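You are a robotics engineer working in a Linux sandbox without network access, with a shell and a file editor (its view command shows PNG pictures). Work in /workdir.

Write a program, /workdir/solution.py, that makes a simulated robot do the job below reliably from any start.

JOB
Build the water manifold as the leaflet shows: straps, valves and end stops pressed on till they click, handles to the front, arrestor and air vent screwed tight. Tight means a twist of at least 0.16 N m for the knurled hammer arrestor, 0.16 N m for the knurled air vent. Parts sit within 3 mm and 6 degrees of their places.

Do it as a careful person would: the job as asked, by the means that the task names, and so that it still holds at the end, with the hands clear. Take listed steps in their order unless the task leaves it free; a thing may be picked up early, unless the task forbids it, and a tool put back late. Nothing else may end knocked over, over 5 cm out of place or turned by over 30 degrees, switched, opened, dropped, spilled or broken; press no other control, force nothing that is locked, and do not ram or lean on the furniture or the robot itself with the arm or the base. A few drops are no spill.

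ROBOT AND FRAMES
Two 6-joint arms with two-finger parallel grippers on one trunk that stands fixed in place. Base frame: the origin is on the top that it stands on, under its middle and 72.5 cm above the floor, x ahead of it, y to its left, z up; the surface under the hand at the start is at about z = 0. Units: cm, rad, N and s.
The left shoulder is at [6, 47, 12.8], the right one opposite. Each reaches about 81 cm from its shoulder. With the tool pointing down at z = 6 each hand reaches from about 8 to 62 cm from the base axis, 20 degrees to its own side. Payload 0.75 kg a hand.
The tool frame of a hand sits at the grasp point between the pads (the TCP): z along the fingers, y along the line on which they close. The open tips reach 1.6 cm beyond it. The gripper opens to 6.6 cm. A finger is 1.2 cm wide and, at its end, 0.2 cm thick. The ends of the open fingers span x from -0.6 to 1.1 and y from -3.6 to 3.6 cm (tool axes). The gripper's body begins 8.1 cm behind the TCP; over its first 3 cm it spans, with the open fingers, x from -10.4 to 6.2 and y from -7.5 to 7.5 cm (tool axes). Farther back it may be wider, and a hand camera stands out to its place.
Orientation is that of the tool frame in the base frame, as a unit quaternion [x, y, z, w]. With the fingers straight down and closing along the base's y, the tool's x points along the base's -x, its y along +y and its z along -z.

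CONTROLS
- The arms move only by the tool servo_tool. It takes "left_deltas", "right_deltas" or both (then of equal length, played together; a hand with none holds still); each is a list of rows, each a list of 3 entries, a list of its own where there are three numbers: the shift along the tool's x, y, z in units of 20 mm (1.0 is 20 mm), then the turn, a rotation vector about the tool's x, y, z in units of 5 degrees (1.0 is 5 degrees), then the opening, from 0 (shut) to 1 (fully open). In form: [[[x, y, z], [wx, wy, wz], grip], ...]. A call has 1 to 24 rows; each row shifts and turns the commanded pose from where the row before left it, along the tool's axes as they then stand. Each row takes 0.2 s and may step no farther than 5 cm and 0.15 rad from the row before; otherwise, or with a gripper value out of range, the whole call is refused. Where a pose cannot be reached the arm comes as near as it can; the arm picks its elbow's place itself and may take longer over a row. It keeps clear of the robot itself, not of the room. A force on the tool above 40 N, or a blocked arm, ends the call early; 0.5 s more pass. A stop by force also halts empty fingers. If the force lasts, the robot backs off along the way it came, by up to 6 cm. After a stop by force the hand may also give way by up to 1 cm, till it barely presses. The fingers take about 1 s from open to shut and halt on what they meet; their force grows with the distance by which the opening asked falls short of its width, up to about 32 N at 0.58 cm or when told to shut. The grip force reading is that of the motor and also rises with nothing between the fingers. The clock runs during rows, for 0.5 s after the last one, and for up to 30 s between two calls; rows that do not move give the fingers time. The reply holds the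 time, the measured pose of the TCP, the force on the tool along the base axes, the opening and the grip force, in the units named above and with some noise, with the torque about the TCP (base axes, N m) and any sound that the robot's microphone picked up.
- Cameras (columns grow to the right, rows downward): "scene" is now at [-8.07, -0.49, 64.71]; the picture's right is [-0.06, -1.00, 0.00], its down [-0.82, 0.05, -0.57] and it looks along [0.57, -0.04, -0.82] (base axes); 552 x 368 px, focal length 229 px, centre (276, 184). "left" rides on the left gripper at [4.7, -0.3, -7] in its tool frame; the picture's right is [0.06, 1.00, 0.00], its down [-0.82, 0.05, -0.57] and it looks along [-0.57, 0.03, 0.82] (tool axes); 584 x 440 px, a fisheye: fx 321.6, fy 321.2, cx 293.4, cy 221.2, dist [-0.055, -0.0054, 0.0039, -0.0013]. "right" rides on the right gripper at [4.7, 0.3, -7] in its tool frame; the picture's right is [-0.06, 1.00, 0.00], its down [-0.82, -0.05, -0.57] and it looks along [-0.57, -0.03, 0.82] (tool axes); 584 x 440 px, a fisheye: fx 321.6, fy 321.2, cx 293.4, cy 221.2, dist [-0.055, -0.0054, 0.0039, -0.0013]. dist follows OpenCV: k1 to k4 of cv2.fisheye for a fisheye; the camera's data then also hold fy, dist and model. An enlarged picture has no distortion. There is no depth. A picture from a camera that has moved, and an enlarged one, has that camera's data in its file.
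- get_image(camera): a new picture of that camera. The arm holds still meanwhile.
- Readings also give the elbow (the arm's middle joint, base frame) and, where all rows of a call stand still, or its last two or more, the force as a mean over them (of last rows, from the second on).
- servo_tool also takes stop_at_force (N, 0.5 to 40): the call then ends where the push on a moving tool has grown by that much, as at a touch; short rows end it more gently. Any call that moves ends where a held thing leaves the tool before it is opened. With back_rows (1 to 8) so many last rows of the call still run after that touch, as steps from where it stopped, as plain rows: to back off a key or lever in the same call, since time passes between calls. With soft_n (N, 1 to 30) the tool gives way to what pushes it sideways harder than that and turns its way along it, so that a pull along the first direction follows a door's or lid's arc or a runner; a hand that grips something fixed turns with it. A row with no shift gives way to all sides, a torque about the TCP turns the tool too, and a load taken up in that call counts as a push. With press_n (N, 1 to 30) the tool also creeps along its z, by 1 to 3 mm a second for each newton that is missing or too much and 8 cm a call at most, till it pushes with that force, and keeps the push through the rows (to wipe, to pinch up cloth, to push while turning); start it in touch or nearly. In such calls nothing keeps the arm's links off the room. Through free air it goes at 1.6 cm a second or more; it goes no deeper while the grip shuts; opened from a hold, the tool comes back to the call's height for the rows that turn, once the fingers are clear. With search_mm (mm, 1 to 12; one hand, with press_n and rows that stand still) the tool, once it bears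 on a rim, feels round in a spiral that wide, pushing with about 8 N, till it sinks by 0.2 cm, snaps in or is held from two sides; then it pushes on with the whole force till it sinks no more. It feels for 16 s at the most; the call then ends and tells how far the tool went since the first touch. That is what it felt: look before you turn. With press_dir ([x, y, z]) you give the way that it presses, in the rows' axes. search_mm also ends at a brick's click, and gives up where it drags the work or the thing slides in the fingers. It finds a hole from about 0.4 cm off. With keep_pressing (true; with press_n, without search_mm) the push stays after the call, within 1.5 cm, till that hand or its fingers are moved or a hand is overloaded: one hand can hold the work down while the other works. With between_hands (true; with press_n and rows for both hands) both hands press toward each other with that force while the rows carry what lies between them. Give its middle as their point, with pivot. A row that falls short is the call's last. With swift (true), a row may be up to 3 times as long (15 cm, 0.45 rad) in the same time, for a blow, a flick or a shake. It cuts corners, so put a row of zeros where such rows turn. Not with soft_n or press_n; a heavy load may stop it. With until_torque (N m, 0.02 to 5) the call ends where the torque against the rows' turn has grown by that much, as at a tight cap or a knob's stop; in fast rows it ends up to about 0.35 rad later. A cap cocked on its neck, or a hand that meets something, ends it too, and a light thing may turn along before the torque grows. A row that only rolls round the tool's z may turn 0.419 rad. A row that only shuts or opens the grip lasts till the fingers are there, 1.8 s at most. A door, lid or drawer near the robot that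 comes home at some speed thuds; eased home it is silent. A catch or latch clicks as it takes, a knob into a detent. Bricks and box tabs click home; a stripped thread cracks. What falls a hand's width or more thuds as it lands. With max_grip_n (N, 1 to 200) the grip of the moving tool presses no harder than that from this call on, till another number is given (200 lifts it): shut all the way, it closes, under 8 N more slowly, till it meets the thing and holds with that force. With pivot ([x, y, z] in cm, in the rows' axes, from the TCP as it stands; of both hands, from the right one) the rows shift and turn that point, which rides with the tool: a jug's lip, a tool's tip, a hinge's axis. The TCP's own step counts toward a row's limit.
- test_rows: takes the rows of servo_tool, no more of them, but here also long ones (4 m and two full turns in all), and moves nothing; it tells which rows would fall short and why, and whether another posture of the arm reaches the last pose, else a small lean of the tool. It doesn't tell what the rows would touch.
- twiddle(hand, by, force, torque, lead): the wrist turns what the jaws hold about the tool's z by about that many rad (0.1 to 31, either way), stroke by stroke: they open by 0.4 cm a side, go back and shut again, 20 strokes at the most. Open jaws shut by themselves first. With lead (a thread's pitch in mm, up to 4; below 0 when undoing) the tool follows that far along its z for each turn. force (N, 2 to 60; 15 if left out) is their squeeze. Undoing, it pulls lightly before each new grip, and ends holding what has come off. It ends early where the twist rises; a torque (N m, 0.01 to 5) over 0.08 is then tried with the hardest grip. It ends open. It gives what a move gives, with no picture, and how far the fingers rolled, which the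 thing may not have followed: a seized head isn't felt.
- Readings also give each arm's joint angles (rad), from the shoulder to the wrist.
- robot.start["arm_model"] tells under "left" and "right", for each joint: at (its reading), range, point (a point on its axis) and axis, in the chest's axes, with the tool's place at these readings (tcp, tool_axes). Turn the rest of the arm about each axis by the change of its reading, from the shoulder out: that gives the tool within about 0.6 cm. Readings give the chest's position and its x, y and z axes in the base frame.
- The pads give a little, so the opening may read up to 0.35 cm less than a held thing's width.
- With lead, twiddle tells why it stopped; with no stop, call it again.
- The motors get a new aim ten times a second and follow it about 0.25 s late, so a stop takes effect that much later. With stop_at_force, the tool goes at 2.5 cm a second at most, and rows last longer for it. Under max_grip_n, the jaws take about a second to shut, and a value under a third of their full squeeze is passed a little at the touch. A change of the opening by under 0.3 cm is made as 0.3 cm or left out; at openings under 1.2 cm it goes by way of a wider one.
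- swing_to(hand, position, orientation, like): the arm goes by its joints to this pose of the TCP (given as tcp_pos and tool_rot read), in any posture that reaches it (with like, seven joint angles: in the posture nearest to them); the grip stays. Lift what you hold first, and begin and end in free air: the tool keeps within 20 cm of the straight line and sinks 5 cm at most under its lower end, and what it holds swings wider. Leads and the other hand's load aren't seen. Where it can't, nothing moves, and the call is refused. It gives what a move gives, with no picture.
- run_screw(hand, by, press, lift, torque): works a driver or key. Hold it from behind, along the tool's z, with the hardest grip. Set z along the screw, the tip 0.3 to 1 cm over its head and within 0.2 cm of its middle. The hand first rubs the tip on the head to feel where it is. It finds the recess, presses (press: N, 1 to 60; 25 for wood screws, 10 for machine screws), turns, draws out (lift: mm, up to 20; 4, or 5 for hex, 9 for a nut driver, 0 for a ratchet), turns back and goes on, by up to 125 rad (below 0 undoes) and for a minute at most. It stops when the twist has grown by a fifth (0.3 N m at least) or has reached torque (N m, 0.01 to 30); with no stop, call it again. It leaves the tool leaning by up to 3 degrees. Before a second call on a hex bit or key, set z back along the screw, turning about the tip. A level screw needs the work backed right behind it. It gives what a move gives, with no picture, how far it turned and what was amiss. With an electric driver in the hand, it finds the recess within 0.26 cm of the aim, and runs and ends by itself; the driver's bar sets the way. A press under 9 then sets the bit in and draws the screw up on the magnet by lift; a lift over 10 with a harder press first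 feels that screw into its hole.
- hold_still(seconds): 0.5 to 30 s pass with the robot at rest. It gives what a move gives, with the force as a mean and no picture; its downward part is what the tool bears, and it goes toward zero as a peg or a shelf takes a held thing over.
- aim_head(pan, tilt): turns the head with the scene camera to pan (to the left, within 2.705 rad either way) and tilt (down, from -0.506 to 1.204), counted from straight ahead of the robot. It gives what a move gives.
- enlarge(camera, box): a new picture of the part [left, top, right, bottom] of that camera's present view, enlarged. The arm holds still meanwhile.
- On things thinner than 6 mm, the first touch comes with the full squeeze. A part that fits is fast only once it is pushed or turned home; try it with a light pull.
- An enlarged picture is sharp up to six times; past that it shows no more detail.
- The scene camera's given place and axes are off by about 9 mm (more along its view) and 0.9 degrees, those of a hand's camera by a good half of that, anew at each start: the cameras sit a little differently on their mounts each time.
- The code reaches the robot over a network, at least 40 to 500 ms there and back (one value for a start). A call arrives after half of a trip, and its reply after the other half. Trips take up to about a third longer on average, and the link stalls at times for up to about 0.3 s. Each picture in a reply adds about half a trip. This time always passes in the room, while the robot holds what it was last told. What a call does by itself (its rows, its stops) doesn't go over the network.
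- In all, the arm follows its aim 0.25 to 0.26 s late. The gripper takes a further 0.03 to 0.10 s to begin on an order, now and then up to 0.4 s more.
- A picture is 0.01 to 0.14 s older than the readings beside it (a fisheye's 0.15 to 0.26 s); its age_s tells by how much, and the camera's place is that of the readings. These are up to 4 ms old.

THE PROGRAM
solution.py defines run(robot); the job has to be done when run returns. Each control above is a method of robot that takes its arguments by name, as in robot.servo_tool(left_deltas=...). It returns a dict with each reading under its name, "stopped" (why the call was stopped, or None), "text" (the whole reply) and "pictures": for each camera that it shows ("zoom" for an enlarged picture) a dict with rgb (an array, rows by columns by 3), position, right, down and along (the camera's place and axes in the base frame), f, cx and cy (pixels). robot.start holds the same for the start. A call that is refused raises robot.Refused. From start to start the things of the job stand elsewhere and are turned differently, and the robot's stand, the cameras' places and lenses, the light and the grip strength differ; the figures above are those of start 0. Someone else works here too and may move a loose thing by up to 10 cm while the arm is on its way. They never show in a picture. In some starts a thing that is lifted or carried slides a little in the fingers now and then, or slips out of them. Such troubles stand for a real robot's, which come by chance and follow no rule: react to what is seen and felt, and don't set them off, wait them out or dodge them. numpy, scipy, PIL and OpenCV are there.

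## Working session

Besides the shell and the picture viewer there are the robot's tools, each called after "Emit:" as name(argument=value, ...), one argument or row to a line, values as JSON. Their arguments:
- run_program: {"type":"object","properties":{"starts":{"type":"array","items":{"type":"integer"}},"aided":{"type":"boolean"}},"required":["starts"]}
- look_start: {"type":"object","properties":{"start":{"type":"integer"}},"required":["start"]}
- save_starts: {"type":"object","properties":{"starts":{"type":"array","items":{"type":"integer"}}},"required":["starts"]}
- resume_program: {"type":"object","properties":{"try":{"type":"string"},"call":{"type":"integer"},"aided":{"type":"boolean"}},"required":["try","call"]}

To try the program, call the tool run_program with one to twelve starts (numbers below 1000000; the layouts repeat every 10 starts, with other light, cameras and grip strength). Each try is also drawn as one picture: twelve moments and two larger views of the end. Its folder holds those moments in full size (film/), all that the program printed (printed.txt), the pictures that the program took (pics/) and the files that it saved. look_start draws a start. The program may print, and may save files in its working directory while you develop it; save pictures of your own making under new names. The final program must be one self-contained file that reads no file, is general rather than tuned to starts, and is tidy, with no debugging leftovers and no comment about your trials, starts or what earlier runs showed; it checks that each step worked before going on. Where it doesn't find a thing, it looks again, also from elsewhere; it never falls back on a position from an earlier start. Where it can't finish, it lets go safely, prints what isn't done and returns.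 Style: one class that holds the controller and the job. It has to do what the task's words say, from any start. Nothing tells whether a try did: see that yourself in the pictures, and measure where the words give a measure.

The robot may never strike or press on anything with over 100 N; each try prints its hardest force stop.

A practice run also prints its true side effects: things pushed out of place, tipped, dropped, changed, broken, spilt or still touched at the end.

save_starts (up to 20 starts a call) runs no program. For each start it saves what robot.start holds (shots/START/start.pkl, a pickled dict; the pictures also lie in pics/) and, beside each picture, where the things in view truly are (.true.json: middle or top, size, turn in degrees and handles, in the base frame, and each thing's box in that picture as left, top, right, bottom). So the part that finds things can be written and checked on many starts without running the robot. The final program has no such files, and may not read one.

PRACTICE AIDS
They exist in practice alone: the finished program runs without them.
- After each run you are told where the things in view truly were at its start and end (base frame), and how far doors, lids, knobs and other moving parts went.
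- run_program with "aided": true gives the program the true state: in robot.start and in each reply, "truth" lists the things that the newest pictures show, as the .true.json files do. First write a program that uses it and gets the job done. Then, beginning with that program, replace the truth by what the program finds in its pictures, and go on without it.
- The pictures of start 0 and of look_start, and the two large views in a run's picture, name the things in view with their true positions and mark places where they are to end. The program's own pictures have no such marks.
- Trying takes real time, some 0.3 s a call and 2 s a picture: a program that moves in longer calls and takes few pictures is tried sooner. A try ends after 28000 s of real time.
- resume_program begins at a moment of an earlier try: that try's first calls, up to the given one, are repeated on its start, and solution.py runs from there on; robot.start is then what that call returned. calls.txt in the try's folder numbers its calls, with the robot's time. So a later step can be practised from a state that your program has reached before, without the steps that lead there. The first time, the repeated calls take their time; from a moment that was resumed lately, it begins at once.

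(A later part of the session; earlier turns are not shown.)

Emit:
run_program(
  starts=[132,137,139,131],
)

```text
start 132: the program ran to its end; ended at 289 s after 171 calls; force stops 0; side effects: none; picture: runs/032_start132/film.png
truly, at the start (base frame, cm): blue manifold bar middle [43.4, -6.2, 2.4], turned -92.0 degrees; blue pex pipe middle [40.4, 27.6, 4.9], turned -95.0 degrees; blue pex pipe middle [45.4, 27.2, 4.9], turned -95.0 degrees; blue pex pipe middle [50.4, 26.7, 4.9], turned -95.0 degrees; blue pex pipe middle [40.0, 22.6, 4.9], turned -95.0 degrees; red manifold bar middle [8.6, -11.5, 2.4], turned -92.0 degrees; red pex pipe middle [44.9, 22.2, 4.9], turned -95.0 degrees; red pex pipe middle [49.9, 21.7, 4.9], turned -95.0 degrees; blue shut-off valve middle [18.4, 18.0, 3.1], turned -112.0 degrees; blue shut-off valve middle [10.6, 18.6, 1.2], turned -75.0 degrees; blue shut-off valve middle [31.4, 26.3, 3.1], turned -52.0 degrees; blue shut-off valve middle [31.3, 20.3, 3.1], turned -70.0 degrees; knurled hammer arrestor middle [45.0, -26.3, 5.4], turned -87.0 degrees; red shut-off valve middle [14.5, -24.5, 3.1], turned -62.0 degrees; red shut-off valve middle [22.6, -35.4, 3.1], turned -106.0 degrees; brass end stop middle [25.3, -28.3, 1.5], turned -86.0 degrees
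truly, at the end (base frame, cm): blue manifold bar middle [31.2, -5.0, 5.4], turned -90.0 degrees; blue pex pipe middle [40.4, 27.6, 4.9], turned -95.0 degrees; blue pex pipe middle [45.4, 27.2, 4.9], turned -95.0 degrees; blue pex pipe middle [50.4, 26.7, 4.9], turned -95.0 degrees; blue pex pipe middle [40.0, 22.6, 4.9], turned -95.0 degrees; red manifold bar middle [22.8, -4.9, 5.4], turned -90.0 degrees; red pex pipe middle [44.9, 22.2, 4.9], turned -95.0 degrees; red pex pipe middle [49.9, 21.7, 4.9], turned -95.0 degrees; blue shut-off valve middle [18.4, 18.0, 3.1], turned -112.0 degrees; blue shut-off valve middle [10.6, 18.6, 1.2], turned -75.0 degrees; blue shut-off valve middle [31.4, 26.3, 3.1], turned -52.0 degrees; blue shut-off valve middle [31.3, 20.3, 3.1], turned -70.0 degrees; knurled hammer arrestor middle [45.0, -26.3, 5.4], turned -87.0 degrees; red shut-off valve middle [14.5, -24.5, 3.1], turned -62.0 degrees; red shut-off valve middle [22.6, -35.4, 3.1], turned -106.0 degrees; brass end stop middle [25.3, -28.3, 1.5], turned -86.0 degrees
strap: no hand can get at the strap
strap: no hand can get at the strap
strap: no hand can get at the strap
strap: no hand can get at the strap
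strap: no hand can get at the strap
strap: no hand can get at the strap
strap: no hand can get at the strap
strap: no hand can get at the strap
strap: no hand can get at the strap
strap: no hand can get at the strap
Not done: strap, vent, arrestor, blue valve, blue valve, blue valve, blue valve, red valve, red valve, end stop, end stop, blue pipe, blue pipe, blue pipe, blue pipe, red pipe, red pipe

start 137: the program ran to its end; ended at 866 s after 487 calls; force stops 2, the hardest at 44 N; side effects: none; picture: runs/032_start137/film.png
truly, at the start (base frame, cm): blue manifold bar middle [36.1, -4.3, 2.4], turned -90.0 degrees; blue pex pipe middle [24.4, 22.2, 4.9], turned -83.0 degrees; blue pex pipe middle [29.4, 22.8, 4.9], turned -83.0 degrees; blue pex pipe middle [34.4, 23.4, 4.9], turned -83.0 degrees; blue pex pipe middle [25.1, 17.2, 4.9], turned -83.0 degrees; red manifold bar middle [29.8, -3.5, 2.4], turned -87.0 degrees; red pex pipe middle [30.0, 17.8, 4.9], turned -83.0 degrees; red pex pipe middle [35.0, 18.5, 4.9], turned -83.0 degrees; blue shut-off valve middle [7.2, 18.7, 3.1], turned -81.0 degrees; blue shut-off valve middle [13.5, 26.0, 3.1], turned -122.0 degrees; blue shut-off valve middle [2.3, 26.4, 3.1], turned -86.0 degrees; blue shut-off valve middle [17.8, 16.8, 3.1], turned -91.0 degrees; knurled hammer arrestor middle [31.8, -30.2, 1.5], turned -101.0 degrees; red shut-off valve middle [0.5, -27.9, 3.1], turned -60.0 degrees; red shut-off valve middle [10.7, -29.6, 3.1], turned -77.0 degrees; brass end stop middle [20.4, -26.3, 1.5], turned -96.0 degrees
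truly, at the end (base frame, cm): blue manifold bar middle [20.0, -4.1, 5.6], turned -91.0 degrees; blue pex pipe middle [24.5, 22.3, 4.9], turned -83.0 degrees; blue pex pipe middle [29.4, 22.9, 4.9], turned -83.0 degrees; blue pex pipe middle [34.4, 23.5, 4.9], turned -83.0 degrees; blue pex pipe middle [25.0, 17.3, 4.9], turned -83.0 degrees; red manifold bar middle [12.1, -4.1, 5.6], turned -91.0 degrees; red pex pipe middle [30.0, 17.9, 4.9], turned -83.0 degrees; red pex pipe middle [35.0, 18.5, 4.9], turned -83.0 degrees; blue shut-off valve middle [7.2, 18.7, 3.1], turned -81.0 degrees; blue shut-off valve middle [13.5, 26.0, 3.1], turned -122.0 degrees; blue shut-off valve middle [2.3, 26.4, 3.1], turned -86.0 degrees; blue shut-off valve middle [17.8, 16.8, 3.1], turned -91.0 degrees; knurled hammer arrestor middle [16.2, -14.9, 9.8], turned 37.0 degrees; red shut-off valve middle [0.5, -27.9, 3.1], turned -60.0 degrees; red shut-off valve middle [10.7, -29.6, 3.1], turned -77.0 degrees; brass end stop middle [20.4, -26.3, 1.5], turned -96.0 degrees
arrestor: the board is not where it was thought to be
strap: the arm was stopped on its way
strap: the arm was stopped on its way
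strap: no hand can get at the strap
strap: no hand can get at the strap
strap: no hand can get at the strap
strap: no hand can get at the strap
strap: no hand can get at the strap
strap: no hand can get at the strap
strap: no hand can get at the strap
Not done: strap, arrestor, blue valve, blue valve, blue valve, blue valve, red valve, red valve, end stop, end stop, blue pipe, blue pipe, blue pipe, blue pipe, red pipe, red pipe

start 139: the program ran to its end; ended at 977 s after 605 calls; force stops 4, the hardest at 60 N; side effects: none; picture: runs/032_start139/film.png
truly, at the start (base frame, cm): blue manifold bar middle [35.6, -8.0, 2.4], turned -88.0 degrees; blue pex pipe middle [24.6, 25.3, 4.9], turned -93.0 degrees; blue pex pipe middle [29.6, 25.0, 4.9], turned -93.0 degrees; blue pex pipe middle [34.6, 24.7, 4.9], turned -93.0 degrees; blue pex pipe middle [24.3, 20.3, 4.9], turned -93.0 degrees; red manifold bar middle [29.1, -4.7, 2.4], turned -89.0 degrees; red pex pipe middle [29.3, 20.0, 4.9], turned -93.0 degrees; red pex pipe middle [34.3, 19.7, 4.9], turned -93.0 degrees; blue shut-off valve middle [8.4, 19.7, 3.1], turned -90.0 degrees; blue shut-off valve middle [-0.7, 12.9, 3.1], turned -108.0 degrees; blue shut-off valve middle [7.7, 31.1, 1.2], turned -132.0 degrees; blue shut-off valve middle [16.3, 18.8, 3.1], turned -84.0 degrees; knurled hammer arrestor middle [25.9, -26.7, 5.4], turned -85.0 degrees; red shut-off valve middle [7.1, -29.3, 3.1], turned -88.0 degrees; red shut-off valve middle [-2.9, -22.2, 3.1], turned -71.0 degrees; brass end stop middle [18.9, -28.6, 1.5], turned -98.0 degrees
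truly, at the end (base frame, cm): blue manifold bar middle [18.7, -1.4, 5.6], turned -93.0 degrees; blue pex pipe middle [24.6, 25.3, 4.9], turned -93.0 degrees; blue pex pipe middle [29.6, 25.0, 4.9], turned -93.0 degrees; blue pex pipe middle [34.6, 24.7, 4.9], turned -93.0 degrees; blue pex pipe middle [24.3, 20.3, 4.9], turned -93.0 degrees; red manifold bar middle [10.8, -1.0, 5.6], turned -93.0 degrees; red pex pipe middle [29.3, 20.0, 4.9], turned -93.0 degrees; red pex pipe middle [34.3, 19.7, 4.9], turned -93.0 degrees; blue shut-off valve middle [8.4, 19.7, 3.1], turned -90.0 degrees; blue shut-off valve middle [-0.7, 12.9, 3.1], turned -108.0 degrees; blue shut-off valve middle [7.7, 31.1, 1.2], turned -132.0 degrees; blue shut-off valve middle [16.3, 18.8, 3.1], turned -84.0 degrees; knurled hammer arrestor middle [14.4, -11.9, 9.8], turned -79.0 degrees; red shut-off valve middle [7.1, -29.3, 3.1], turned -88.0 degrees; red shut-off valve middle [-2.9, -22.2, 3.1], turned -71.0 degrees; brass end stop middle [18.9, -28.6, 1.5], turned -98.0 degrees
arrestor: the arrestor is not home
arrestor: the board is not where it was thought to be
strap: the arm was stopped on its way
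strap: the arm was stopped on its way
strap: the board is not where it was thought to be
strap: the board is not where it was thought to be
strap: the arm was stopped on its way
strap: the board is not where it was thought to be
strap: the arm was stopped on its way
strap: no hand can get at the strap
strap: no hand can get at the strap
Not done: strap, arrestor, blue valve, blue valve, blue valve, blue valve, red valve, red valve, end stop, end stop, blue pipe, blue pipe, blue pipe, blue pipe, red pipe, red pipe

start 131: the program ran to its end; ended at 876 s after 490 calls; force stops 9, the hardest at 57 N; side effects: none; picture: runs/032_start131/film.png
truly, at the start (base frame, cm): blue manifold bar middle [44.9, 0.4, 2.4], turned -89.0 degrees; blue pex pipe middle [35.4, 25.9, 4.9], turned -86.0 degrees; blue pex pipe middle [40.4, 26.2, 4.9], turned -86.0 degrees; blue pex pipe middle [45.4, 26.6, 4.9], turned -86.0 degrees; blue pex pipe middle [35.8, 20.9, 4.9], turned -86.0 degrees; red manifold bar middle [39.7, -5.2, 2.4], turned -89.0 degrees; red pex pipe middle [40.8, 21.3, 4.9], turned -86.0 degrees; red pex pipe middle [45.8, 21.6, 4.9], turned -86.0 degrees; blue shut-off valve middle [19.3, 19.9, 3.1], turned -101.0 degrees; blue shut-off valve middle [11.7, 15.8, 3.1], turned -120.0 degrees; blue shut-off valve middle [15.3, 27.4, 1.2], turned -42.0 degrees; blue shut-off valve middle [25.6, 21.9, 3.1], turned -106.0 degrees; knurled hammer arrestor middle [43.3, -27.6, 5.4], turned -72.0 degrees; red shut-off valve middle [23.0, -28.3, 3.1], turned -67.0 degrees; red shut-off valve middle [10.9, -25.4, 3.1], turned -63.0 degrees; brass end stop middle [30.7, -28.8, 1.5], turned -61.0 degrees
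truly, at the end (base frame, cm): blue manifold bar middle [30.9, -3.8, 5.4], turned -92.0 degrees; blue pex pipe middle [35.4, 25.9, 4.9], turned -86.0 degrees; blue pex pipe middle [40.4, 26.2, 4.9], turned -86.0 degrees; blue pex pipe middle [45.4, 26.6, 4.9], turned -86.0 degrees; blue pex pipe middle [35.8, 20.9, 4.9], turned -86.0 degrees; red manifold bar middle [22.5, -3.6, 5.4], turned -92.0 degrees; red pex pipe middle [40.8, 21.3, 4.9], turned -86.0 degrees; red pex pipe middle [45.8, 21.6, 4.9], turned -86.0 degrees; blue shut-off valve middle [19.3, 19.9, 3.1], turned -101.0 degrees; blue shut-off valve middle [11.7, 15.8, 3.1], turned -120.0 degrees; blue shut-off valve middle [15.3, 27.4, 1.2], turned -42.0 degrees; blue shut-off valve middle [25.6, 21.9, 3.1], turned -106.0 degrees; knurled hammer arrestor middle [30.6, -14.6, 11.0], turned -28.0 degrees; red shut-off valve middle [23.0, -28.3, 3.1], turned -67.0 degrees; red shut-off valve middle [10.9, -25.4, 3.1], turned -63.0 degrees; brass end stop middle [30.7, -28.8, 1.5], turned -61.0 degrees
red bar: the arm was stopped on its way
vent: the vent is not where it was thought to be
arrestor: the board is not where it was thought to be
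strap: the arm was stopped on its way
strap: the arm was stopped on its way
strap: the arm was stopped on its way
strap: the arm was stopped on its way
strap: the arm was stopped on its way
strap: the arm was stopped on its way
strap: the arm was stopped on its way
strap: the arm was stopped on its way
strap: the arm was stopped on its way
Not done: strap, arrestor, blue valve, blue valve, blue valve, blue valve, red valve, red valve, end stop, end stop, blue pipe, blue pipe, blue pipe, blue pipe, red pipe, red pipe
```

```bash
cd /workdir; grep -vE "settled|found" runs/032_start131/log.txt | cut -c1-230 | sed -n 1,150p
```

```text
[10 10s] SURVEY 26s missing [] poor 
[19 55s] FILL 1 blue bar
[19 55s] PICK blue bar [44.78 0.51 2.37] right cost 1.16 tilt 20 h (0, 0, 2.1) w 2.56 gap 1.8 hid 0  to [31.06 -4.86 2.99]
[21 60s]   look blue_bar 337/0.70  | poor board:25/0.48
[23 63s]   look blue_bar 295/0.66  | poor 
[26 68s]   look  load 278/0.61  | poor 
[26 68s]   in hand [-0.10 0.00 0.12 0.13 0.09 0.39] w 2.56 grip 31.1
[28 71s]   look board 97/0.76 load 270/0.61  | poor 
[30 74s]   look board 104/0.79 load 265/0.62  | poor 
[36 83s]   press 5  went [0.03 -0.03 -0.46 0.11 0.06 0.01] over -0.02 F [-0.9, 0.4, -1.0] w 2.56
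[38 86s]   push 5 went [0.01 0.00 -0.01 0.08 0.00 0.01] F [-0.3, -1.5, 3.5] T [0.29, -0.11, -0.04] w 2.56 q [0.97 0.38 1.68 0.24 0.79 -0.77]
[42 90s]   look board 550/0.76  | poor 
[42 90s] DONE blue bar misfit 0.07 [-0.02 0.06 0.02 0.03 0.00 0.04] 307/0.73
[42 90s] FILL 2 red bar
[42 90s] PICK red bar [39.55 -5.06 2.36] right cost 0.07 tilt -0 h (0, 0, 2.1) w 2.56 gap 1.8 hid 0  to [22.65 -4.87 2.98]
[44 94s]   look red_bar 346/0.77  | poor 
[46 97s]   look red_bar 331/0.71  | poor 
[49 102s]   > servo_tool stopped in row 6 (right hand): the held thing left the tool; the commanded pose is now the measured one  
[50 103s] SETBACK the arm was stopped on its way
[50 103s]   forget red bar [39.41 -5.16 6.09] 331/0.71
[58 110s] SURVEY 6s missing [] poor 
[58 110s] FILL 2 red bar
[58 110s] PICK red bar [39.16 -5.30 2.36] right cost 0.07 tilt -0 h (0, 0, 2.1) w 2.56 gap 1.8 hid 0  to [22.64 -4.83 2.98]
[60 121s]   look red_bar 343/0.76  | poor 
[62 124s]   look red_bar 336/0.70  | poor 
[66 130s]   look  load 331/0.68  | poor 
[66 130s]   in hand [0.04 0.02 -0.05 0.03 -0.23 -0.01] w 2.56 grip 31.1
[68 134s]   look board 179/0.73 load 319/0.71  | poor 
[70 138s]   look board 139/0.78 load 313/0.70  | poor 
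[76 146s]   press 5  went [0.12 0.10 -0.35 0.40 -0.05 -0.18] over -0.01 F [-0.7, -3.2, 2.9] w 2.56
[78 149s]   push 5 went [-0.01 -0.00 -0.01 -0.01 0.01 0.01] F [-0.1, -1.7, 4.6] T [0.11, 0.04, 0.05] w 2.56 q [1.21 0.43 1.56 -0.04 1.14 -0.36]
[82 153s]   look board 630/0.76  | poor 
[82 153s] DONE red bar misfit 0.07 [-0.04 0.04 0.01 -0.01 -0.05 -0.01] 324/0.82
[82 153s] FILL 3 strap
[82 153s] PICK strap [29.10 -46.88 0.68] right cost 0.94 tilt 10 h (0, 0, 1.5) w 2.38 gap 1.8 hid 0  to [26.84 -19.66 5.61]
[84 159s]   look strap 128/0.67  | poor 
[86 161s]   look strap 168/0.65  | poor 
[89 166s]   look  load 151/0.72  | poor 
[89 166s]   in hand [0.06 0.00 0.04 -0.15 0.56 -0.00] w 2.28 grip 30.8
[91 170s]   look board 130/0.67 load 151/0.73  | poor 
[93 172s]   look board 134/0.72 load 150/0.74  | poor 
[97 179s]   press 10  went [0.18 0.10 -0.11 0.48 -0.61 0.10] over 1.25 F [-0.8, -1.3, 8.2] w 2.28
[101 183s]   look board 135/0.69 load 137/0.80  | poor 
[103 186s]   look board 140/0.72 load 135/0.80  | poor 
[106 207s]   > servo_tool  the right tool went since the first touch: [0.0, -0.04, -0.01] 
[106 207s]   press 10 {'search_mm': 4} went [-0.05 0.06 -1.34 0.43 0.11 -0.87] over 0.11 F [-6.2, -1.4, 10.8] w 2.28
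[108 210s]   > servo_tool  heard: snap snap
[108 210s]   push 22 went [-0.04 0.05 -0.15 -0.16 0.16 0.14] F [0.5, 2.7, 20.2] T [0.05, -0.04, -0.01] w 2.28 q [1.05 -0.01 2.11 -0.28 0.91 1.20]
[112 214s]   look board 381/0.76  | poor 
[112 214s] DONE strap misfit 0.12 [-0.06 -0.01 -0.01 0.36 -0.06 -0.46] 134/0.79
[112 214s] FILL 4 strap
[112 214s] PICK strap [29.17 37.02 0.69] left cost 0.96 tilt 10 h (0, 0, 1.5) w 2.38 gap 1.8 hid 0  to [26.83 10.03 5.60]
[115 222s]   look strap 126/0.73  | poor 
[117 224s]   look strap 159/0.82  | poor 
[120 229s]   look  load 143/0.86  | poor 
[120 229s]   in hand [-0.02 -0.01 -0.05 0.10 -0.42 -0.01] w 2.28 grip 30.8
[122 233s]   look board 177/0.72 load 143/0.86  | poor 
[124 236s]   look board 142/0.82 load 142/0.86  | poor 
[129 244s]   press 10  went [-0.11 0.02 -1.36 0.15 -0.10 -0.14] over 0.17 F [-2.6, 6.0, 16.8] w 2.28
[131 247s]   > servo_tool  heard: snap snap
[131 247s]   push 22 went [0.01 0.03 -0.14 0.14 0.22 -0.05] F [0.4, -0.8, 19.7] T [-0.01, -0.18, -0.07] w 2.28 q [-1.12 0.25 1.76 0.12 1.04 -1.25]
[135 251s]   look board 427/0.80  | poor 
[135 251s] DONE strap misfit 0.10 [0.06 -0.02 0.06 -0.11 0.06 0.06] 123/0.86
[135 251s] FILL 5 vent
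[135 251s] PICK vent [41.99 -39.98 1.80] right cost 0.88 tilt 90 h (0, 0, 4.6) w 3.56 gap 1.8 hid 0  to [43.56 -35.01 1.80]
[138 262s]   look vent 138/0.72  | poor 
[140 264s]   look vent 202/0.76  | poor 
[143 269s]   look  load 202/0.75  | poor 
[143 269s]   in hand [0.10 -0.00 -0.01 -0.15 -0.04 0.10] w 3.48 grip 31.0
[143 269s] PUT DOWN vent
[145 274s]   look  load 202/0.74  | poor arrestor:23/0.38
[147 276s]   look  load 202/0.75  | poor 
[151 282s]   press 3  went [0.07 0.01 -0.50 0.01 -0.06 -0.01] over -3.91 F [-0.1, -0.2, 7.4] w 3.48
[155 286s]   look vent 136/0.75  | poor arrestor:39/0.49
[155 286s] PICK vent [47.11 -36.22 1.80] right cost 1.59 tilt 55 h (0, 0, 4.6) w 3.56 gap 1.8 hid 1  to [47.00 -36.00 0.00]
[157 292s]   forget vent [47.11 -36.22 1.80] 136/0.75
[157 292s]   look vent 0/1.00  | poor 
[157 292s] SETBACK the vent is not where it was thought to be
[164 297s] SURVEY 2s missing [] poor 
[164 297s] FILL 5 vent
[164 297s] PICK vent [40.82 -34.33 1.80] right cost 0.98 tilt 50 h (0, 0, 4.6) w 3.56 gap 1.8 hid 1  to [41.00 -36.00 0.00]
[166 304s]   look vent 138/0.67  | poor end_stop:18/0.48
[168 307s]   look vent 194/0.66  | poor 
[173 313s]   look  load 189/0.70  | poor red_valve:13/0.49
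[173 313s]   in hand [-0.03 0.01 -0.08 -0.14 -0.18 0.36] w 3.44 grip 31.4
[173 313s] PUT DOWN vent
[176 322s]   look  load 186/0.73  | poor 
[178 324s]   look  load 185/0.74  | poor 
[181 329s]   press 3  went [0.13 0.02 -0.45 0.02 -0.32 -0.10] over -5.76 F [-1.9, -0.5, 5.4] w 3.44
[185 334s]   look vent 122/0.78  | poor 
[185 334s] PICK vent [41.13 -35.99 3.58] right cost 0.00 tilt -0 h (0, 0, 4.6) w 3.56 gap 1.8 hid 1  to [22.62 -15.54 5.75]
[188 341s]   look vent 103/0.71  | poor 
[190 344s]   look vent 183/0.72  | poor 
[194 349s]   look  load 175/0.69  | poor 
[194 349s]   in hand [-0.00 -0.01 -0.14 0.40 -0.35 0.02] w 3.48 grip 31.1
[196 354s]   look board 376/0.80 load 170/0.74  | poor 
[198 357s]   look board 395/0.80 load 171/0.71  | poor 
[201 364s]   press 6  went [0.02 -0.03 -0.83 -0.08 -0.03 0.00] over 0.47 F [-0.7, -2.4, 4.6] w 3.48
[204 368s] STROKE right 18 tilt -0
[207 375s]   look board 480/0.71  | poor 
[209 378s]   look board 521/0.66  | poor blue_bar:54/0.45
[211 385s]   stroke 18 rows, off [0.04 0.07 -0.22 1.11 0.30 87.73] T 0.06 F [-2.2, -2.7, 3.1] q [1.09 0.07 1.91 -0.03 1.15 2.02] False
[215 392s]   look board 508/0.66  | poor blue_bar:43/0.45
[218 401s]   stroke 18 rows, off [-0.08 0.04 -0.23 1.14 -0.06 87.32] T 0.03 F [-1.6, -2.6, 6.8] q [1.09 0.07 1.91 -0.03 1.14 2.02] False
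[222 408s]   look board 510/0.67  | poor blue_bar:46/0.44
[225 413s]   > servo_tool stopped in row 3 (right hand): the torque grew by the amount asked; the commanded pose is now the measured one  
[226 414s]   stroke 18 rows, off [0.01 -0.02 -0.01 0.24 -0.18 -8.75] T -0.05 F [-0.4, -0.1, -3.0] q [1.09 0.07 1.91 -0.03 1.15 -2.58] True
[236 426s]   tighten 0.69 T 0.07 F [-0.6, 0.6, -0.9] False
[240 431s]   look board 508/0.67  | poor blue_bar:44/0.43
[243 439s]   stroke 18 rows, off [-0.03 0.04 -0.20 0.81 0.25 87.34] T 0.10 F [-1.6, -3.4, 6.2] q [1.09 0.07 1.92 -0.03 1.14 2.02] False
[247 446s]   look board 507/0.66  | poor blue_bar:49/0.46
[249 454s]   stroke 18 rows, off [0.06 -0.18 -0.33 0.03 0.28 89.27] T 0.74 F [-1.2, -4.5, 4.1] q [1.09 0.07 1.91 -0.04 1.15 1.99] False
[253 461s]   look board 508/0.65  | poor blue_bar:45/0.40
[255 466s]   > servo_tool stopped in row 9 (right hand): the held thing left the tool; the commanded pose is now the measured one  
[256 467s]   stroke 18 rows, off [1.35 -1.55 -0.08 -1.44 -2.67 -98.84] T -0.00 F [-1.3, -0.4, -1.2] q [1.05 0.06 1.92 -0.06 1.16 -1.04] True
[266 480s]   tighten 0.66 T 0.29 F [-5.8, -12.6, 6.0] False
[270 486s]   look board 534/0.64 moved [-0.26 0.61 -0.01 0.14 -0.23 -0.72]  | poor blue_bar:62/0.40
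[273 491s]   > servo_tool stopped in row 3 (right hand): the torque grew by the amount asked; the commanded pose is now the measured one  
[274 492s]   stroke 18 rows, off [0.14 0.14 0.01 0.51 -0.25 -1.42] T -0.06 F [0.0, 1.8, -0.1] q [1.12 0.08 1.90 -0.04 1.14 -2.68] True
[276 494s]   tighten 0.12 T 0.50 F [1.0, -0.4, -2.2] True
[280 498s]   look board 482/0.69  | poor 
[280 498s] DONE vent misfit 0.08 [0.01 -0.02 0.04 -0.10 -0.48 -0.00] 102/0.74
[280 498s] FILL 6 arrestor
[280 498s] PICK arrestor [43.12 -27.47 5.34] right cost 0.02 tilt -0 h (0, 0, 7.5) w 2.66 gap 1.8 hid 0  to [30.60 -14.92 5.71]
[283 508s]   look arrestor 116/0.64  | poor board:19/0.45
[285 511s]   look arrestor 198/0.66  | poor end_stop:28/0.40
[289 516s]   look  load 186/0.61  | poor board:24/0.45
[289 516s]   in hand [-0.09 -0.03 0.02 -0.24 0.32 0.19] w 2.6 grip 30.6
[291 520s]   look board 394/0.75 load 177/0.63  | poor 
[293 523s]   look board 362/0.74 load 178/0.63  | poor 
[296 529s]   press 6  went [-0.01 -0.09 -0.88 0.60 -0.60 -0.20] over 0.69 F [0.0, -1.5, 8.5] w 2.6
[299 533s] STROKE right 18 tilt -0
[302 540s]   look board 529/0.69  | poor 
[304 543s]   look board 543/0.67  | poor 
[306 548s]   > servo_tool stopped in row 6 (right hand): the torque grew by the amount asked; the commanded pose is now the measured one  
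[307 549s]   stroke 18 rows, off [0.04 0.04 0.00 0.02 0.13 -28.93] T -0.02 F [-1.5, -0.1, -2.1] q [0.93 0.18 1.64 -0.04 1.30 -2.26] True
[317 561s]   tighten 0.70 T 0.06 F [0.2, 0.0, -2.0] False
[321 566s]   look board 541/0.67  | poor 
[323 573s]   stroke 18 rows, off [-0.01 0.06 -0.15 0.40 0.19 88.14] T 0.07 F [-2.6, -2.7, 4.7] q [0.93 0.18 1.64 -0.04 1.30 1.98] False
[327 580s]   look board 538/0.67  | poor 
[329 587s]   stroke 18 rows, off [0.03 0.04 -0.14 0.53 -0.27 87.25] T 0.09 F [-1.1, -1.4, 5.3] q [0.93 0.18 1.64 -0.03 1.29 1.98] False
[333 594s]   look board 535/0.68  | poor 
[336 604s]   > servo_tool stopped in row 18 (right hand): the torque grew by the amount asked; the commanded pose is now the measured one  
[337 605s]   stroke 18 rows, off [0.05 0.02 -0.12 0.58 -0.15 113.77] T -0.03 F [-1.4, -0.9, -2.3] q [0.93 0.19 1.65 -0.03 1.29 1.53] True
[347 617s]   tighten 0.70 T 0.07 F [0.2, 0.4, -1.3] False
[351 625s]   look board 530/0.68  | poor 
[353 633s]   stroke 18 rows, off [0.23 -0.50 -0.32 0.26 0.80 87.61] T 0.34 F [-2.1, -5.1, 4.3] q [0.92 0.19 1.65 -0.04 1.30 1.98] False
[357 640s]   look board 530/0.67  | poor 
[362 649s]   > servo_tool stopped in row 13 (right hand): the held thing left the tool; the commanded pose is now the measured one  
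[363 650s]   stroke 18 rows, off [0.81 -1.63 0.02 -1.26 -2.27 -126.60] T -0.05 F [-1.9, 0.5, -0.3] q [0.90 0.18 1.67 -0.06 1.30 -0.57] True
```

```bash
cd /workdir && grep -vE "settled" runs/032_start132/log.txt | cut -c1-230 | sed -n 20,90p
```

```text
[10 9s]   found blue valve [33.05 21.17 3.10] up 1.0 yaw -68
[10 9s]   found end stop [32.23 -28.96 1.49] up 1.0 yaw 0
[10 9s]   found end stop [27.17 -27.32 1.48] up 1.0 yaw 0
[10 9s]   found vent [37.78 -28.70 3.58] up 1.0 yaw 0
[10 9s] SURVEY 26s missing [] poor strap:29/0.47
[19 54s] FILL 1 blue bar
[19 54s] PICK blue bar [44.83 -5.26 2.37] right cost 0.08 tilt -0 h (0, 0, 2.1) w 2.56 gap 1.8 hid 0  to [32.55 -4.15 2.99]
[21 59s]   look blue_bar 328/0.74  | poor 
[23 61s]   look blue_bar 318/0.71  | poor 
[26 66s]   look  load 310/0.71  | poor 
[26 66s]   in hand [0.07 0.00 -0.34 -0.35 -0.38 0.47] w 2.56 grip 33.0
[28 69s]   look board 174/0.77 load 299/0.69  | poor 
[30 71s]   look board 138/0.76 load 295/0.68  | poor 
[38 82s]   press 5  went [-0.01 0.02 -0.29 0.04 -0.02 0.01] over 0.06 F [-0.1, -0.1, -0.1] w 2.56
[40 84s]   push 5 went [0.00 0.00 0.01 0.01 -0.00 0.00] F [0.1, -0.6, 6.5] T [-0.15, -0.09, -0.03] w 2.56 q [1.04 0.57 1.33 -0.04 1.27 -0.63]
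[44 88s]   look board 574/0.79  | poor 
[44 88s] DONE blue bar misfit 0.04 [0.02 0.01 0.04 -0.00 -0.01 -0.01] 313/0.78
[44 88s] FILL 2 red bar
[44 88s] PICK red bar [9.80 -10.83 2.34] right cost 3.39 tilt 30 h (0, 0, 3.9) w 1.54 gap 1.8 hid 1  to [23.97 -4.29 2.96]
[46 94s]   look red_bar 320/0.82  | poor 
[48 96s]   look red_bar 277/0.80  | poor 
[51 101s]   look  load 266/0.72  | poor 
[51 101s]   in hand [0.01 0.11 -0.21 -0.85 -0.51 -0.37] w 1.51 grip 33.0
[53 104s]   look board 19/0.75 load 254/0.71  | poor 
[55 107s]   look board 3/1.00 load 260/0.71  | poor 
[63 117s]   press 5  went [0.01 -0.03 -0.14 -0.03 0.05 -0.11] over 0.5 F [2.1, -1.3, 4.1] w 1.51
[67 121s]   look board 44/0.79 load 244/0.71  | poor 
[69 123s]   look board 3/1.00 load 261/0.72  | poor 
[75 146s]   > servo_tool  the right tool went since the first touch: [0.04, 0.05, -0.05] 
[75 146s]   press 5 {'search_mm': 4} went [0.04 0.11 -0.37 -0.15 0.75 0.36] over -0.06 F [-7.0, -6.1, 2.5] w 1.51
[77 149s]   push 5 went [-0.01 0.01 0.01 0.02 -0.00 0.01] F [-1.2, -2.1, 7.0] T [0.16, -0.02, 0.0] w 1.51 q [0.99 0.53 1.40 0.44 1.45 -2.11]
[81 153s]   look board 410/0.77  | poor 
[81 153s] DONE red bar misfit 0.10 [-0.02 -0.03 0.06 -0.10 -0.09 0.02] 321/0.81
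[81 153s] FILL 3 strap
[81 153s] PICK strap [30.56 37.23 0.69] left cost 1.05 tilt 10 h (0, 0, 1.5) w 2.38 gap 1.8 hid 0  to [44.00 9.00 0.00]
[85 169s]   look strap 127/0.55  | poor 
[87 171s]   look strap 157/0.84  | poor blue_valve:13/0.33
[91 176s]   look  load 151/0.70  | poor 
[91 176s]   in hand [-0.05 -0.01 0.01 -0.06 0.10 0.18] w 2.29 grip 33.2
[91 176s] PUT DOWN strap
[93 182s]   look  load 149/0.69  | poor board:32/0.40
[95 184s]   look  load 150/0.69  | poor board:14/0.47
[97 187s]   press 3  went [0.00 -0.00 -0.00 0.01 0.01 -0.00] over -5.0 F [-1.2, 2.1, 3.9] w 2.29
[101 191s]   look strap 127/0.65 moved [-0.43 0.11 0.00 -0.02 -0.00 -0.56]  | poor 
[101 191s] PICK strap [43.51 9.08 0.69] right cost 2.12 tilt 30 h (0, 0, 1.5) w 2.38 gap 1.8 hid 0  to [28.17 -19.22 5.57]
[104 202s]   look strap 138/0.80 moved [-0.08 -0.51 0.00 0.02 -0.01 -0.02]  | poor 
[106 204s]   look strap 199/0.80  | poor board:23/0.26
[109 208s]   look  load 170/0.84  | poor 
[109 208s]   in hand [-0.07 -0.01 0.04 0.13 -0.03 0.01] w 2.29 grip 33.1
[111 215s]   look board 167/0.79 load 163/0.82  | poor 
[113 217s]   look board 177/0.75 load 139/0.82  | poor 
[116 223s]   > servo_tool  heard: snap snap
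[116 223s]   press 10  went [-0.05 -0.01 -1.30 0.37 0.13 -0.20] over 0.06 F [0.1, -0.4, 10.2] w 2.29
[121 228s]   look board 446/0.78  | poor 
[121 228s] DONE strap misfit 0.05 [-0.01 0.04 -0.00 -0.03 0.00 -0.09] 138/0.84
[121 228s] FILL 4 strap
[121 228s] SETBACK no hand can get at the strap
[129 239s] SURVEY 3s missing [] poor 
[129 239s] FILL 4 strap
[129 239s] SETBACK no hand can get at the strap
[134 239s] SURVEY 2s missing [] poor 
[134 239s] FILL 4 strap
[134 239s] SETBACK no hand can get at the strap
[139 239s] SURVEY 2s missing [] poor 
[139 239s] FILL 4 strap
[139 239s] SETBACK no hand can get at the strap
[144 239s] SURVEY 3s missing [] poor 
[144 239s] FILL 4 strap
[144 239s] SETBACK no hand can get at the strap
[149 239s] SURVEY 3s missing [] poor 
[149 239s] FILL 4 strap
```

```bash
cd /workdir && grep -vE "settled|found" runs/032_start131/log.txt | cut -c1-200 | sed -n 151,200p; echo; echo ==137; grep -vE "settled|found|  look" runs/032_start137/log.txt | cut -c1-200 | sed -n '/FILL 5/,$p' | head -90
```

```text
[373 662s]   > servo_tool  heard: pop, pop pop, pop
[373 662s]   tighten 0.67 T 0.03 F [-3.2, -3.5, -0.2] False
[377 668s]   look board 530/0.67  | poor 
[377 668s] SETBACK the board is not where it was thought to be
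[385 680s]   forget arrestor [30.32 -14.49 11.09] 49/0.17
[385 680s] SURVEY 4s missing [] poor blue_bar:146/0.50
[385 680s] FILL 3 strap
[388 692s]   look board 443/0.61  | poor blue_bar:76/0.13 red_bar:23/0.29 arrestor:28/0.01
[389 695s]   > servo_tool stopped in row 5 (right hand): the force on the tool passed its limit at 52 N (the readings are from after the stop); the commanded pose is now the measured one  
[390 696s] SETBACK the arm was stopped on its way
[398 704s]   forget arrestor [35.60 -16.76 1.48] 21/0.31
[398 704s] SURVEY 4s missing [] poor 
[398 704s] FILL 3 strap
[401 716s]   look board 449/0.60  | poor blue_bar:80/0.08 red_bar:25/0.38 arrestor:37/0.05
[402 719s]   > servo_tool stopped in row 4 (right hand): the force on the tool passed its limit at 57 N (the readings are from after the stop); the commanded pose is now the measured one  
[403 719s] SETBACK the arm was stopped on its way
[411 728s] SURVEY 2s missing [] poor 
[411 728s] FILL 3 strap
[414 738s]   look board 445/0.60  | poor blue_bar:81/0.10 red_bar:26/0.36 arrestor:38/0.05
[415 741s]   > servo_tool stopped in row 5 (right hand): the force on the tool passed its limit at 47 N (the readings are from after the stop); the commanded pose is now the measured one  
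[416 742s] SETBACK the arm was stopped on its way
[424 750s] SURVEY 2s missing [] poor 
[424 750s] FILL 3 strap
[427 760s]   look board 390/0.60  | poor blue_bar:74/0.09 red_bar:31/0.42 vent:35/0.47 arrestor:30/0.07
[428 763s]   > servo_tool stopped in row 3 (right hand): the force on the tool passed its limit at 50 N (the readings are from after the stop); the commanded pose is now the measured one  
[429 764s] SETBACK the arm was stopped on its way
[437 772s] SURVEY 3s missing [] poor 
[437 772s] FILL 3 strap
[439 783s]   > servo_tool stopped in row 9 (right hand): the force on the tool passed its limit at 41 N (the readings are from after the stop); the commanded pose is now the measured one  
[440 784s] SETBACK the arm was stopped on its way
[448 792s] SURVEY 3s missing [] poor 
[448 792s] FILL 3 strap
[451 803s]   look board 400/0.59  | poor blue_bar:77/0.10 red_bar:30/0.34 arrestor:34/0.05
[452 805s]   > servo_tool stopped in row 2 (right hand): the force on the tool passed its limit at 46 N (the readings are from after the stop); the commanded pose is now the measured one  
[453 806s] SETBACK the arm was stopped on its way
[461 814s] SURVEY 3s missing [] poor 
[461 814s] FILL 3 strap
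[463 826s]   > servo_tool stopped in row 9 (right hand): the force on the tool passed its limit at 44 N (the readings are from after the stop); the commanded pose is now the measured one  
[464 827s] SETBACK the arm was stopped on its way
[472 835s] SURVEY 2s missing [] poor 
[472 835s] FILL 3 strap
[474 846s]   > servo_tool stopped in row 9 (right hand): the force on the tool passed its limit at 44 N (the readings are from after the stop); the commanded pose is now the measured one  
[475 846s] SETBACK the arm was stopped on its way
[483 855s] SURVEY 2s missing [] poor 
[483 855s] FILL 3 strap
[485 866s]   > servo_tool stopped in row 9 (right hand): the force on the tool passed its limit at 45 N (the readings are from after the stop); the commanded pose is now the measured one  
[486 866s] SETBACK the arm was stopped on its way

==137
[140 269s] FILL 5 vent
[140 269s] PICK vent [31.11 -40.29 3.57] right cost 0.19 tilt 15 h (0, 0, 4.6) w 3.56 gap 1.8 hid 0  to [13.03 -16.44 5.70]
[149 289s]   in hand [-0.07 -0.01 -0.21 -0.25 0.22 0.37] w 3.46 grip 27.3
[159 308s]   press 6  went [0.03 -0.03 -0.99 0.01 0.06 0.01] over 0.52 F [0.3, -4.0, 4.7] w 3.45
[162 313s] STROKE right 8 tilt 15
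[169 329s]   stroke 8 rows, off [0.03 -0.07 -0.06 -0.35 -0.46 -111.40] T 0.03 F [1.9, -1.9, 5.5] q [1.21 -0.20 2.21 0.37 0.91 -0.83] False
[176 344s]   stroke 8 rows, off [-0.05 -0.22 -0.03 -0.21 -0.40 -111.73] T 0.08 F [1.6, -3.9, 6.2] q [1.21 -0.20 2.21 0.37 0.91 -0.83] False
[182 355s]   > servo_tool stopped in row 4 (right hand): the torque grew by the amount asked; the commanded pose is now the measured one  
[183 356s]   stroke 8 rows, off [0.09 -0.16 -0.00 0.69 0.08 -7.77] T -0.08 F [1.3, 0.9, 2.1] q [1.21 0.06 1.93 0.32 1.34 -2.58] True
[193 369s]   tighten 0.57 T -0.03 F [4.2, 1.1, 6.9] False
[199 382s]   stroke 8 rows, off [0.07 0.02 -0.06 0.06 -0.43 -111.57] T 0.04 F [2.0, -2.1, 4.9] q [1.21 -0.19 2.22 0.37 0.89 -0.83] False
[205 393s]   > servo_tool stopped in row 3 (right hand): the torque grew by the amount asked; the commanded pose is now the measured one  
[206 394s]   stroke 8 rows, off [0.11 -0.06 0.00 0.72 -0.07 -2.00] T -0.04 F [0.1, 0.7, -0.6] q [1.23 0.06 1.92 0.29 1.35 -2.66] True
[216 407s]   tighten 0.56 T -0.06 F [2.8, 3.8, 5.7] False
[222 420s]   stroke 8 rows, off [0.03 0.00 -0.05 0.08 -0.53 -112.92] T 0.00 F [0.4, -2.2, 5.3] q [1.21 -0.19 2.22 0.37 0.89 -0.82] False
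[229 434s]   > servo_tool stopped in row 10 (right hand): the torque grew by the amount asked; the commanded pose is now the measured one  
[230 435s]   stroke 8 rows, off [0.05 -0.22 -0.08 0.05 -0.45 -60.99] T -0.08 F [-0.1, -2.4, -1.2] q [1.15 -0.06 2.08 0.44 1.14 -1.78] True
[240 448s]   tighten 0.71 T 0.01 F [0.2, -3.1, 3.3] False
[246 462s]   stroke 8 rows, off [0.05 -0.14 -0.06 -0.43 -0.75 -112.55] T 0.03 F [1.3, -3.0, 5.0] q [1.21 -0.19 2.22 0.37 0.90 -0.82] False
[252 478s]   stroke 8 rows, off [-0.00 -0.05 -0.04 -0.25 -0.54 -112.44] T 0.07 F [1.4, -4.0, 5.9] q [1.21 -0.19 2.22 0.37 0.90 -0.82] False
[258 489s]   > servo_tool stopped in row 3 (right hand): the torque grew by the amount asked; the commanded pose is now the measured one  
[259 490s]   stroke 8 rows, off [0.02 -0.08 -0.00 0.71 -0.02 -2.50] T -0.01 F [-0.3, -2.4, -0.4] q [1.23 0.07 1.92 0.30 1.35 -2.65] True
[269 502s]   tighten 0.57 T 0.14 F [4.3, 1.4, 4.2] False
[275 516s]   stroke 8 rows, off [0.01 -0.12 -0.03 -0.62 -0.61 -112.01] T 0.04 F [0.1, -4.1, 5.5] q [1.21 -0.19 2.22 0.37 0.90 -0.83] False
[281 528s]   > servo_tool stopped in row 5 (right hand): the torque grew by the amount asked; the commanded pose is now the measured one  
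[282 528s]   stroke 8 rows, off [0.05 -0.13 0.00 0.26 -0.21 -14.21] T -0.02 F [0.0, 0.7, -2.3] q [1.20 0.05 1.95 0.34 1.31 -2.48] True
[292 541s]   tighten 0.57 T 0.17 F [3.1, 2.4, 5.3] False
[298 550s]   > servo_tool stopped in row 3 (right hand): the torque grew by the amount asked; the commanded pose is now the measured one  
[299 551s]   stroke 8 rows, off [0.06 -0.11 0.01 0.64 -0.24 -1.74] T -0.04 F [-1.2, 0.1, 0.0] q [1.23 0.07 1.92 0.29 1.34 -2.66] True
[303 556s]   tighten 0.20 T 0.64 F [2.0, 0.8, 3.4] True
[307 561s] DONE vent misfit 0.07 [-0.05 0.01 0.04 -0.08 0.23 0.00] 115/0.71
[315 572s]   forget arrestor [31.81 -31.25 1.48] 57/0.01
[315 572s] SURVEY 3s missing [] poor 
[315 572s] FILL 6 arrestor
[315 572s] PICK arrestor [27.13 -34.40 1.48] right cost 2.96 tilt 50 h (0, 0, 7.5) w 2.66 gap 1.8 hid 1  to [29.00 -33.00 0.00]
[322 590s]   in hand [0.17 -0.03 0.09 -0.28 1.27 0.39] w 2.6 grip 27.7
[322 590s] PUT DOWN arrestor
[329 604s]   press 3  went [0.06 0.04 -0.23 0.26 -0.15 0.08] over -5.75 F [0.5, 1.2, 7.2] w 2.58
[333 608s] PICK arrestor [28.81 -32.90 5.34] right cost 0.01 tilt -0 h (0, 0, 7.5) w 2.66 gap 1.8 hid 0  to [21.49 -16.52 5.77]
[341 624s]   in hand [-0.03 0.01 -0.05 0.68 -0.63 0.19] w 2.58 grip 27.7
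[349 639s]   press 6  went [0.01 0.01 -0.89 0.10 -0.13 0.21] over 0.58 F [0.0, -0.6, 5.8] w 2.58
[352 643s] STROKE right 18 tilt -0
[359 661s]   stroke 18 rows, off [-0.02 0.07 -0.14 0.40 0.15 87.44] T 0.04 F [-1.0, -2.6, -0.1] q [1.07 -0.02 1.90 0.16 1.24 2.01] False
[366 677s]   stroke 18 rows, off [-0.15 0.09 -0.19 0.68 0.07 87.62] T 0.06 F [-1.0, -3.5, 9.4] q [1.07 -0.02 1.90 0.16 1.23 2.01] False
[374 694s]   stroke 18 rows, off [-0.02 0.07 -0.20 0.85 -0.08 87.91] T 0.06 F [-2.6, -3.3, 7.3] q [1.07 -0.02 1.90 0.16 1.23 2.01] False
[380 709s]   stroke 18 rows, off [-0.02 0.01 -0.15 0.41 0.02 88.81] T 0.42 F [-1.2, -2.8, 3.9] q [1.07 -0.02 1.90 0.16 1.24 2.00] False
[386 722s]   > servo_tool stopped in row 6 (right hand): the torque grew by the amount asked; the commanded pose is now the measured one  
[387 723s]   stroke 18 rows, off [1.19 -0.48 -0.03 0.34 -1.31 -55.68] T 0.02 F [0.3, -0.2, -3.1] q [1.04 -0.02 1.89 0.13 1.23 -1.79] True
[395 733s]   > servo_tool stopped in row 1 (right hand): the held thing left the tool; the commanded pose is now the measured one  
[396 734s]   tighten 0.48 T 0.02 F [-0.3, -1.5, -1.2] False
[404 748s]   > servo_tool stopped in row 12 (right hand): the held thing left the tool; the commanded pose is now the measured one  
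[405 748s]   stroke 18 rows, off [0.88 -1.21 0.08 -0.73 -2.37 -121.17] T 0.05 F [-1.3, -0.9, -0.2] q [1.04 -0.02 1.91 0.14 1.25 -0.65] True
[415 761s]   tighten 0.67 T 0.30 F [-6.6, -7.5, 5.9] False
[418 768s]   > servo_tool  heard: pop, pop pop, pop
[419 768s] SETBACK the board is not where it was thought to be
[427 780s]   forget arrestor [20.92 -15.76 11.14] 43/0.11
[427 780s] SURVEY 5s missing ['arrestor'] poor blue_bar:154/0.47 strap:43/0.48
[427 780s] FILL 3 strap
[431 797s]   > servo_tool stopped in row 7 (right hand): the force on the tool passed its limit at 44 N (the readings are from after the stop); the commanded pose is now the measured one  
[432 798s] SETBACK the arm was stopped on its way
[440 807s] SURVEY 5s missing ['arrestor'] poor blue_bar:156/0.40 strap:43/0.45
[440 807s] FILL 3 strap
[446 826s]   > servo_tool stopped in row 2 (right hand): the force on the tool passed its limit at 41 N (the readings are from after the stop); the commanded pose is now the measured one  
[447 828s] SETBACK the arm was stopped on its way
[455 836s] SURVEY 4s missing [] poor blue_bar:152/0.19 strap:35/0.35 vent:45/0.17
[455 836s] FILL 3 strap
[455 836s] SETBACK no hand can get at the strap
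[460 836s] SURVEY 2s missing [] poor blue_bar:152/0.19 strap:35/0.35 vent:46/0.17
[460 836s] FILL 3 strap
[460 836s] SETBACK no hand can get at the strap
[465 836s] SURVEY 2s missing [] poor blue_bar:152/0.20 strap:35/0.35 vent:46/0.17
[465 836s] FILL 3 strap
[465 836s] SETBACK no hand can get at the strap
[470 836s] SURVEY 3s missing [] poor blue_bar:152/0.19 strap:35/0.35 vent:46/0.17
[470 836s] FILL 3 strap
[470 836s] SETBACK no hand can get at the strap
[475 836s] SURVEY 3s missing [] poor blue_bar:152/0.19 strap:35/0.34 vent:46/0.19
[475 836s] FILL 3 strap
[475 836s] SETBACK no hand can get at the strap
[480 836s] SURVEY 2s missing [] poor blue_bar:152/0.20 strap:35/0.34 vent:46/0.18
[480 836s] FILL 3 strap
[480 836s] SETBACK no hand can get at the strap
[485 836s] SURVEY 2s missing [] poor blue_bar:152/0.19 strap:35/0.34 vent:46/0.18
[485 836s] FILL 3 strap
[485 836s] SETBACK no hand can get at the strap
```

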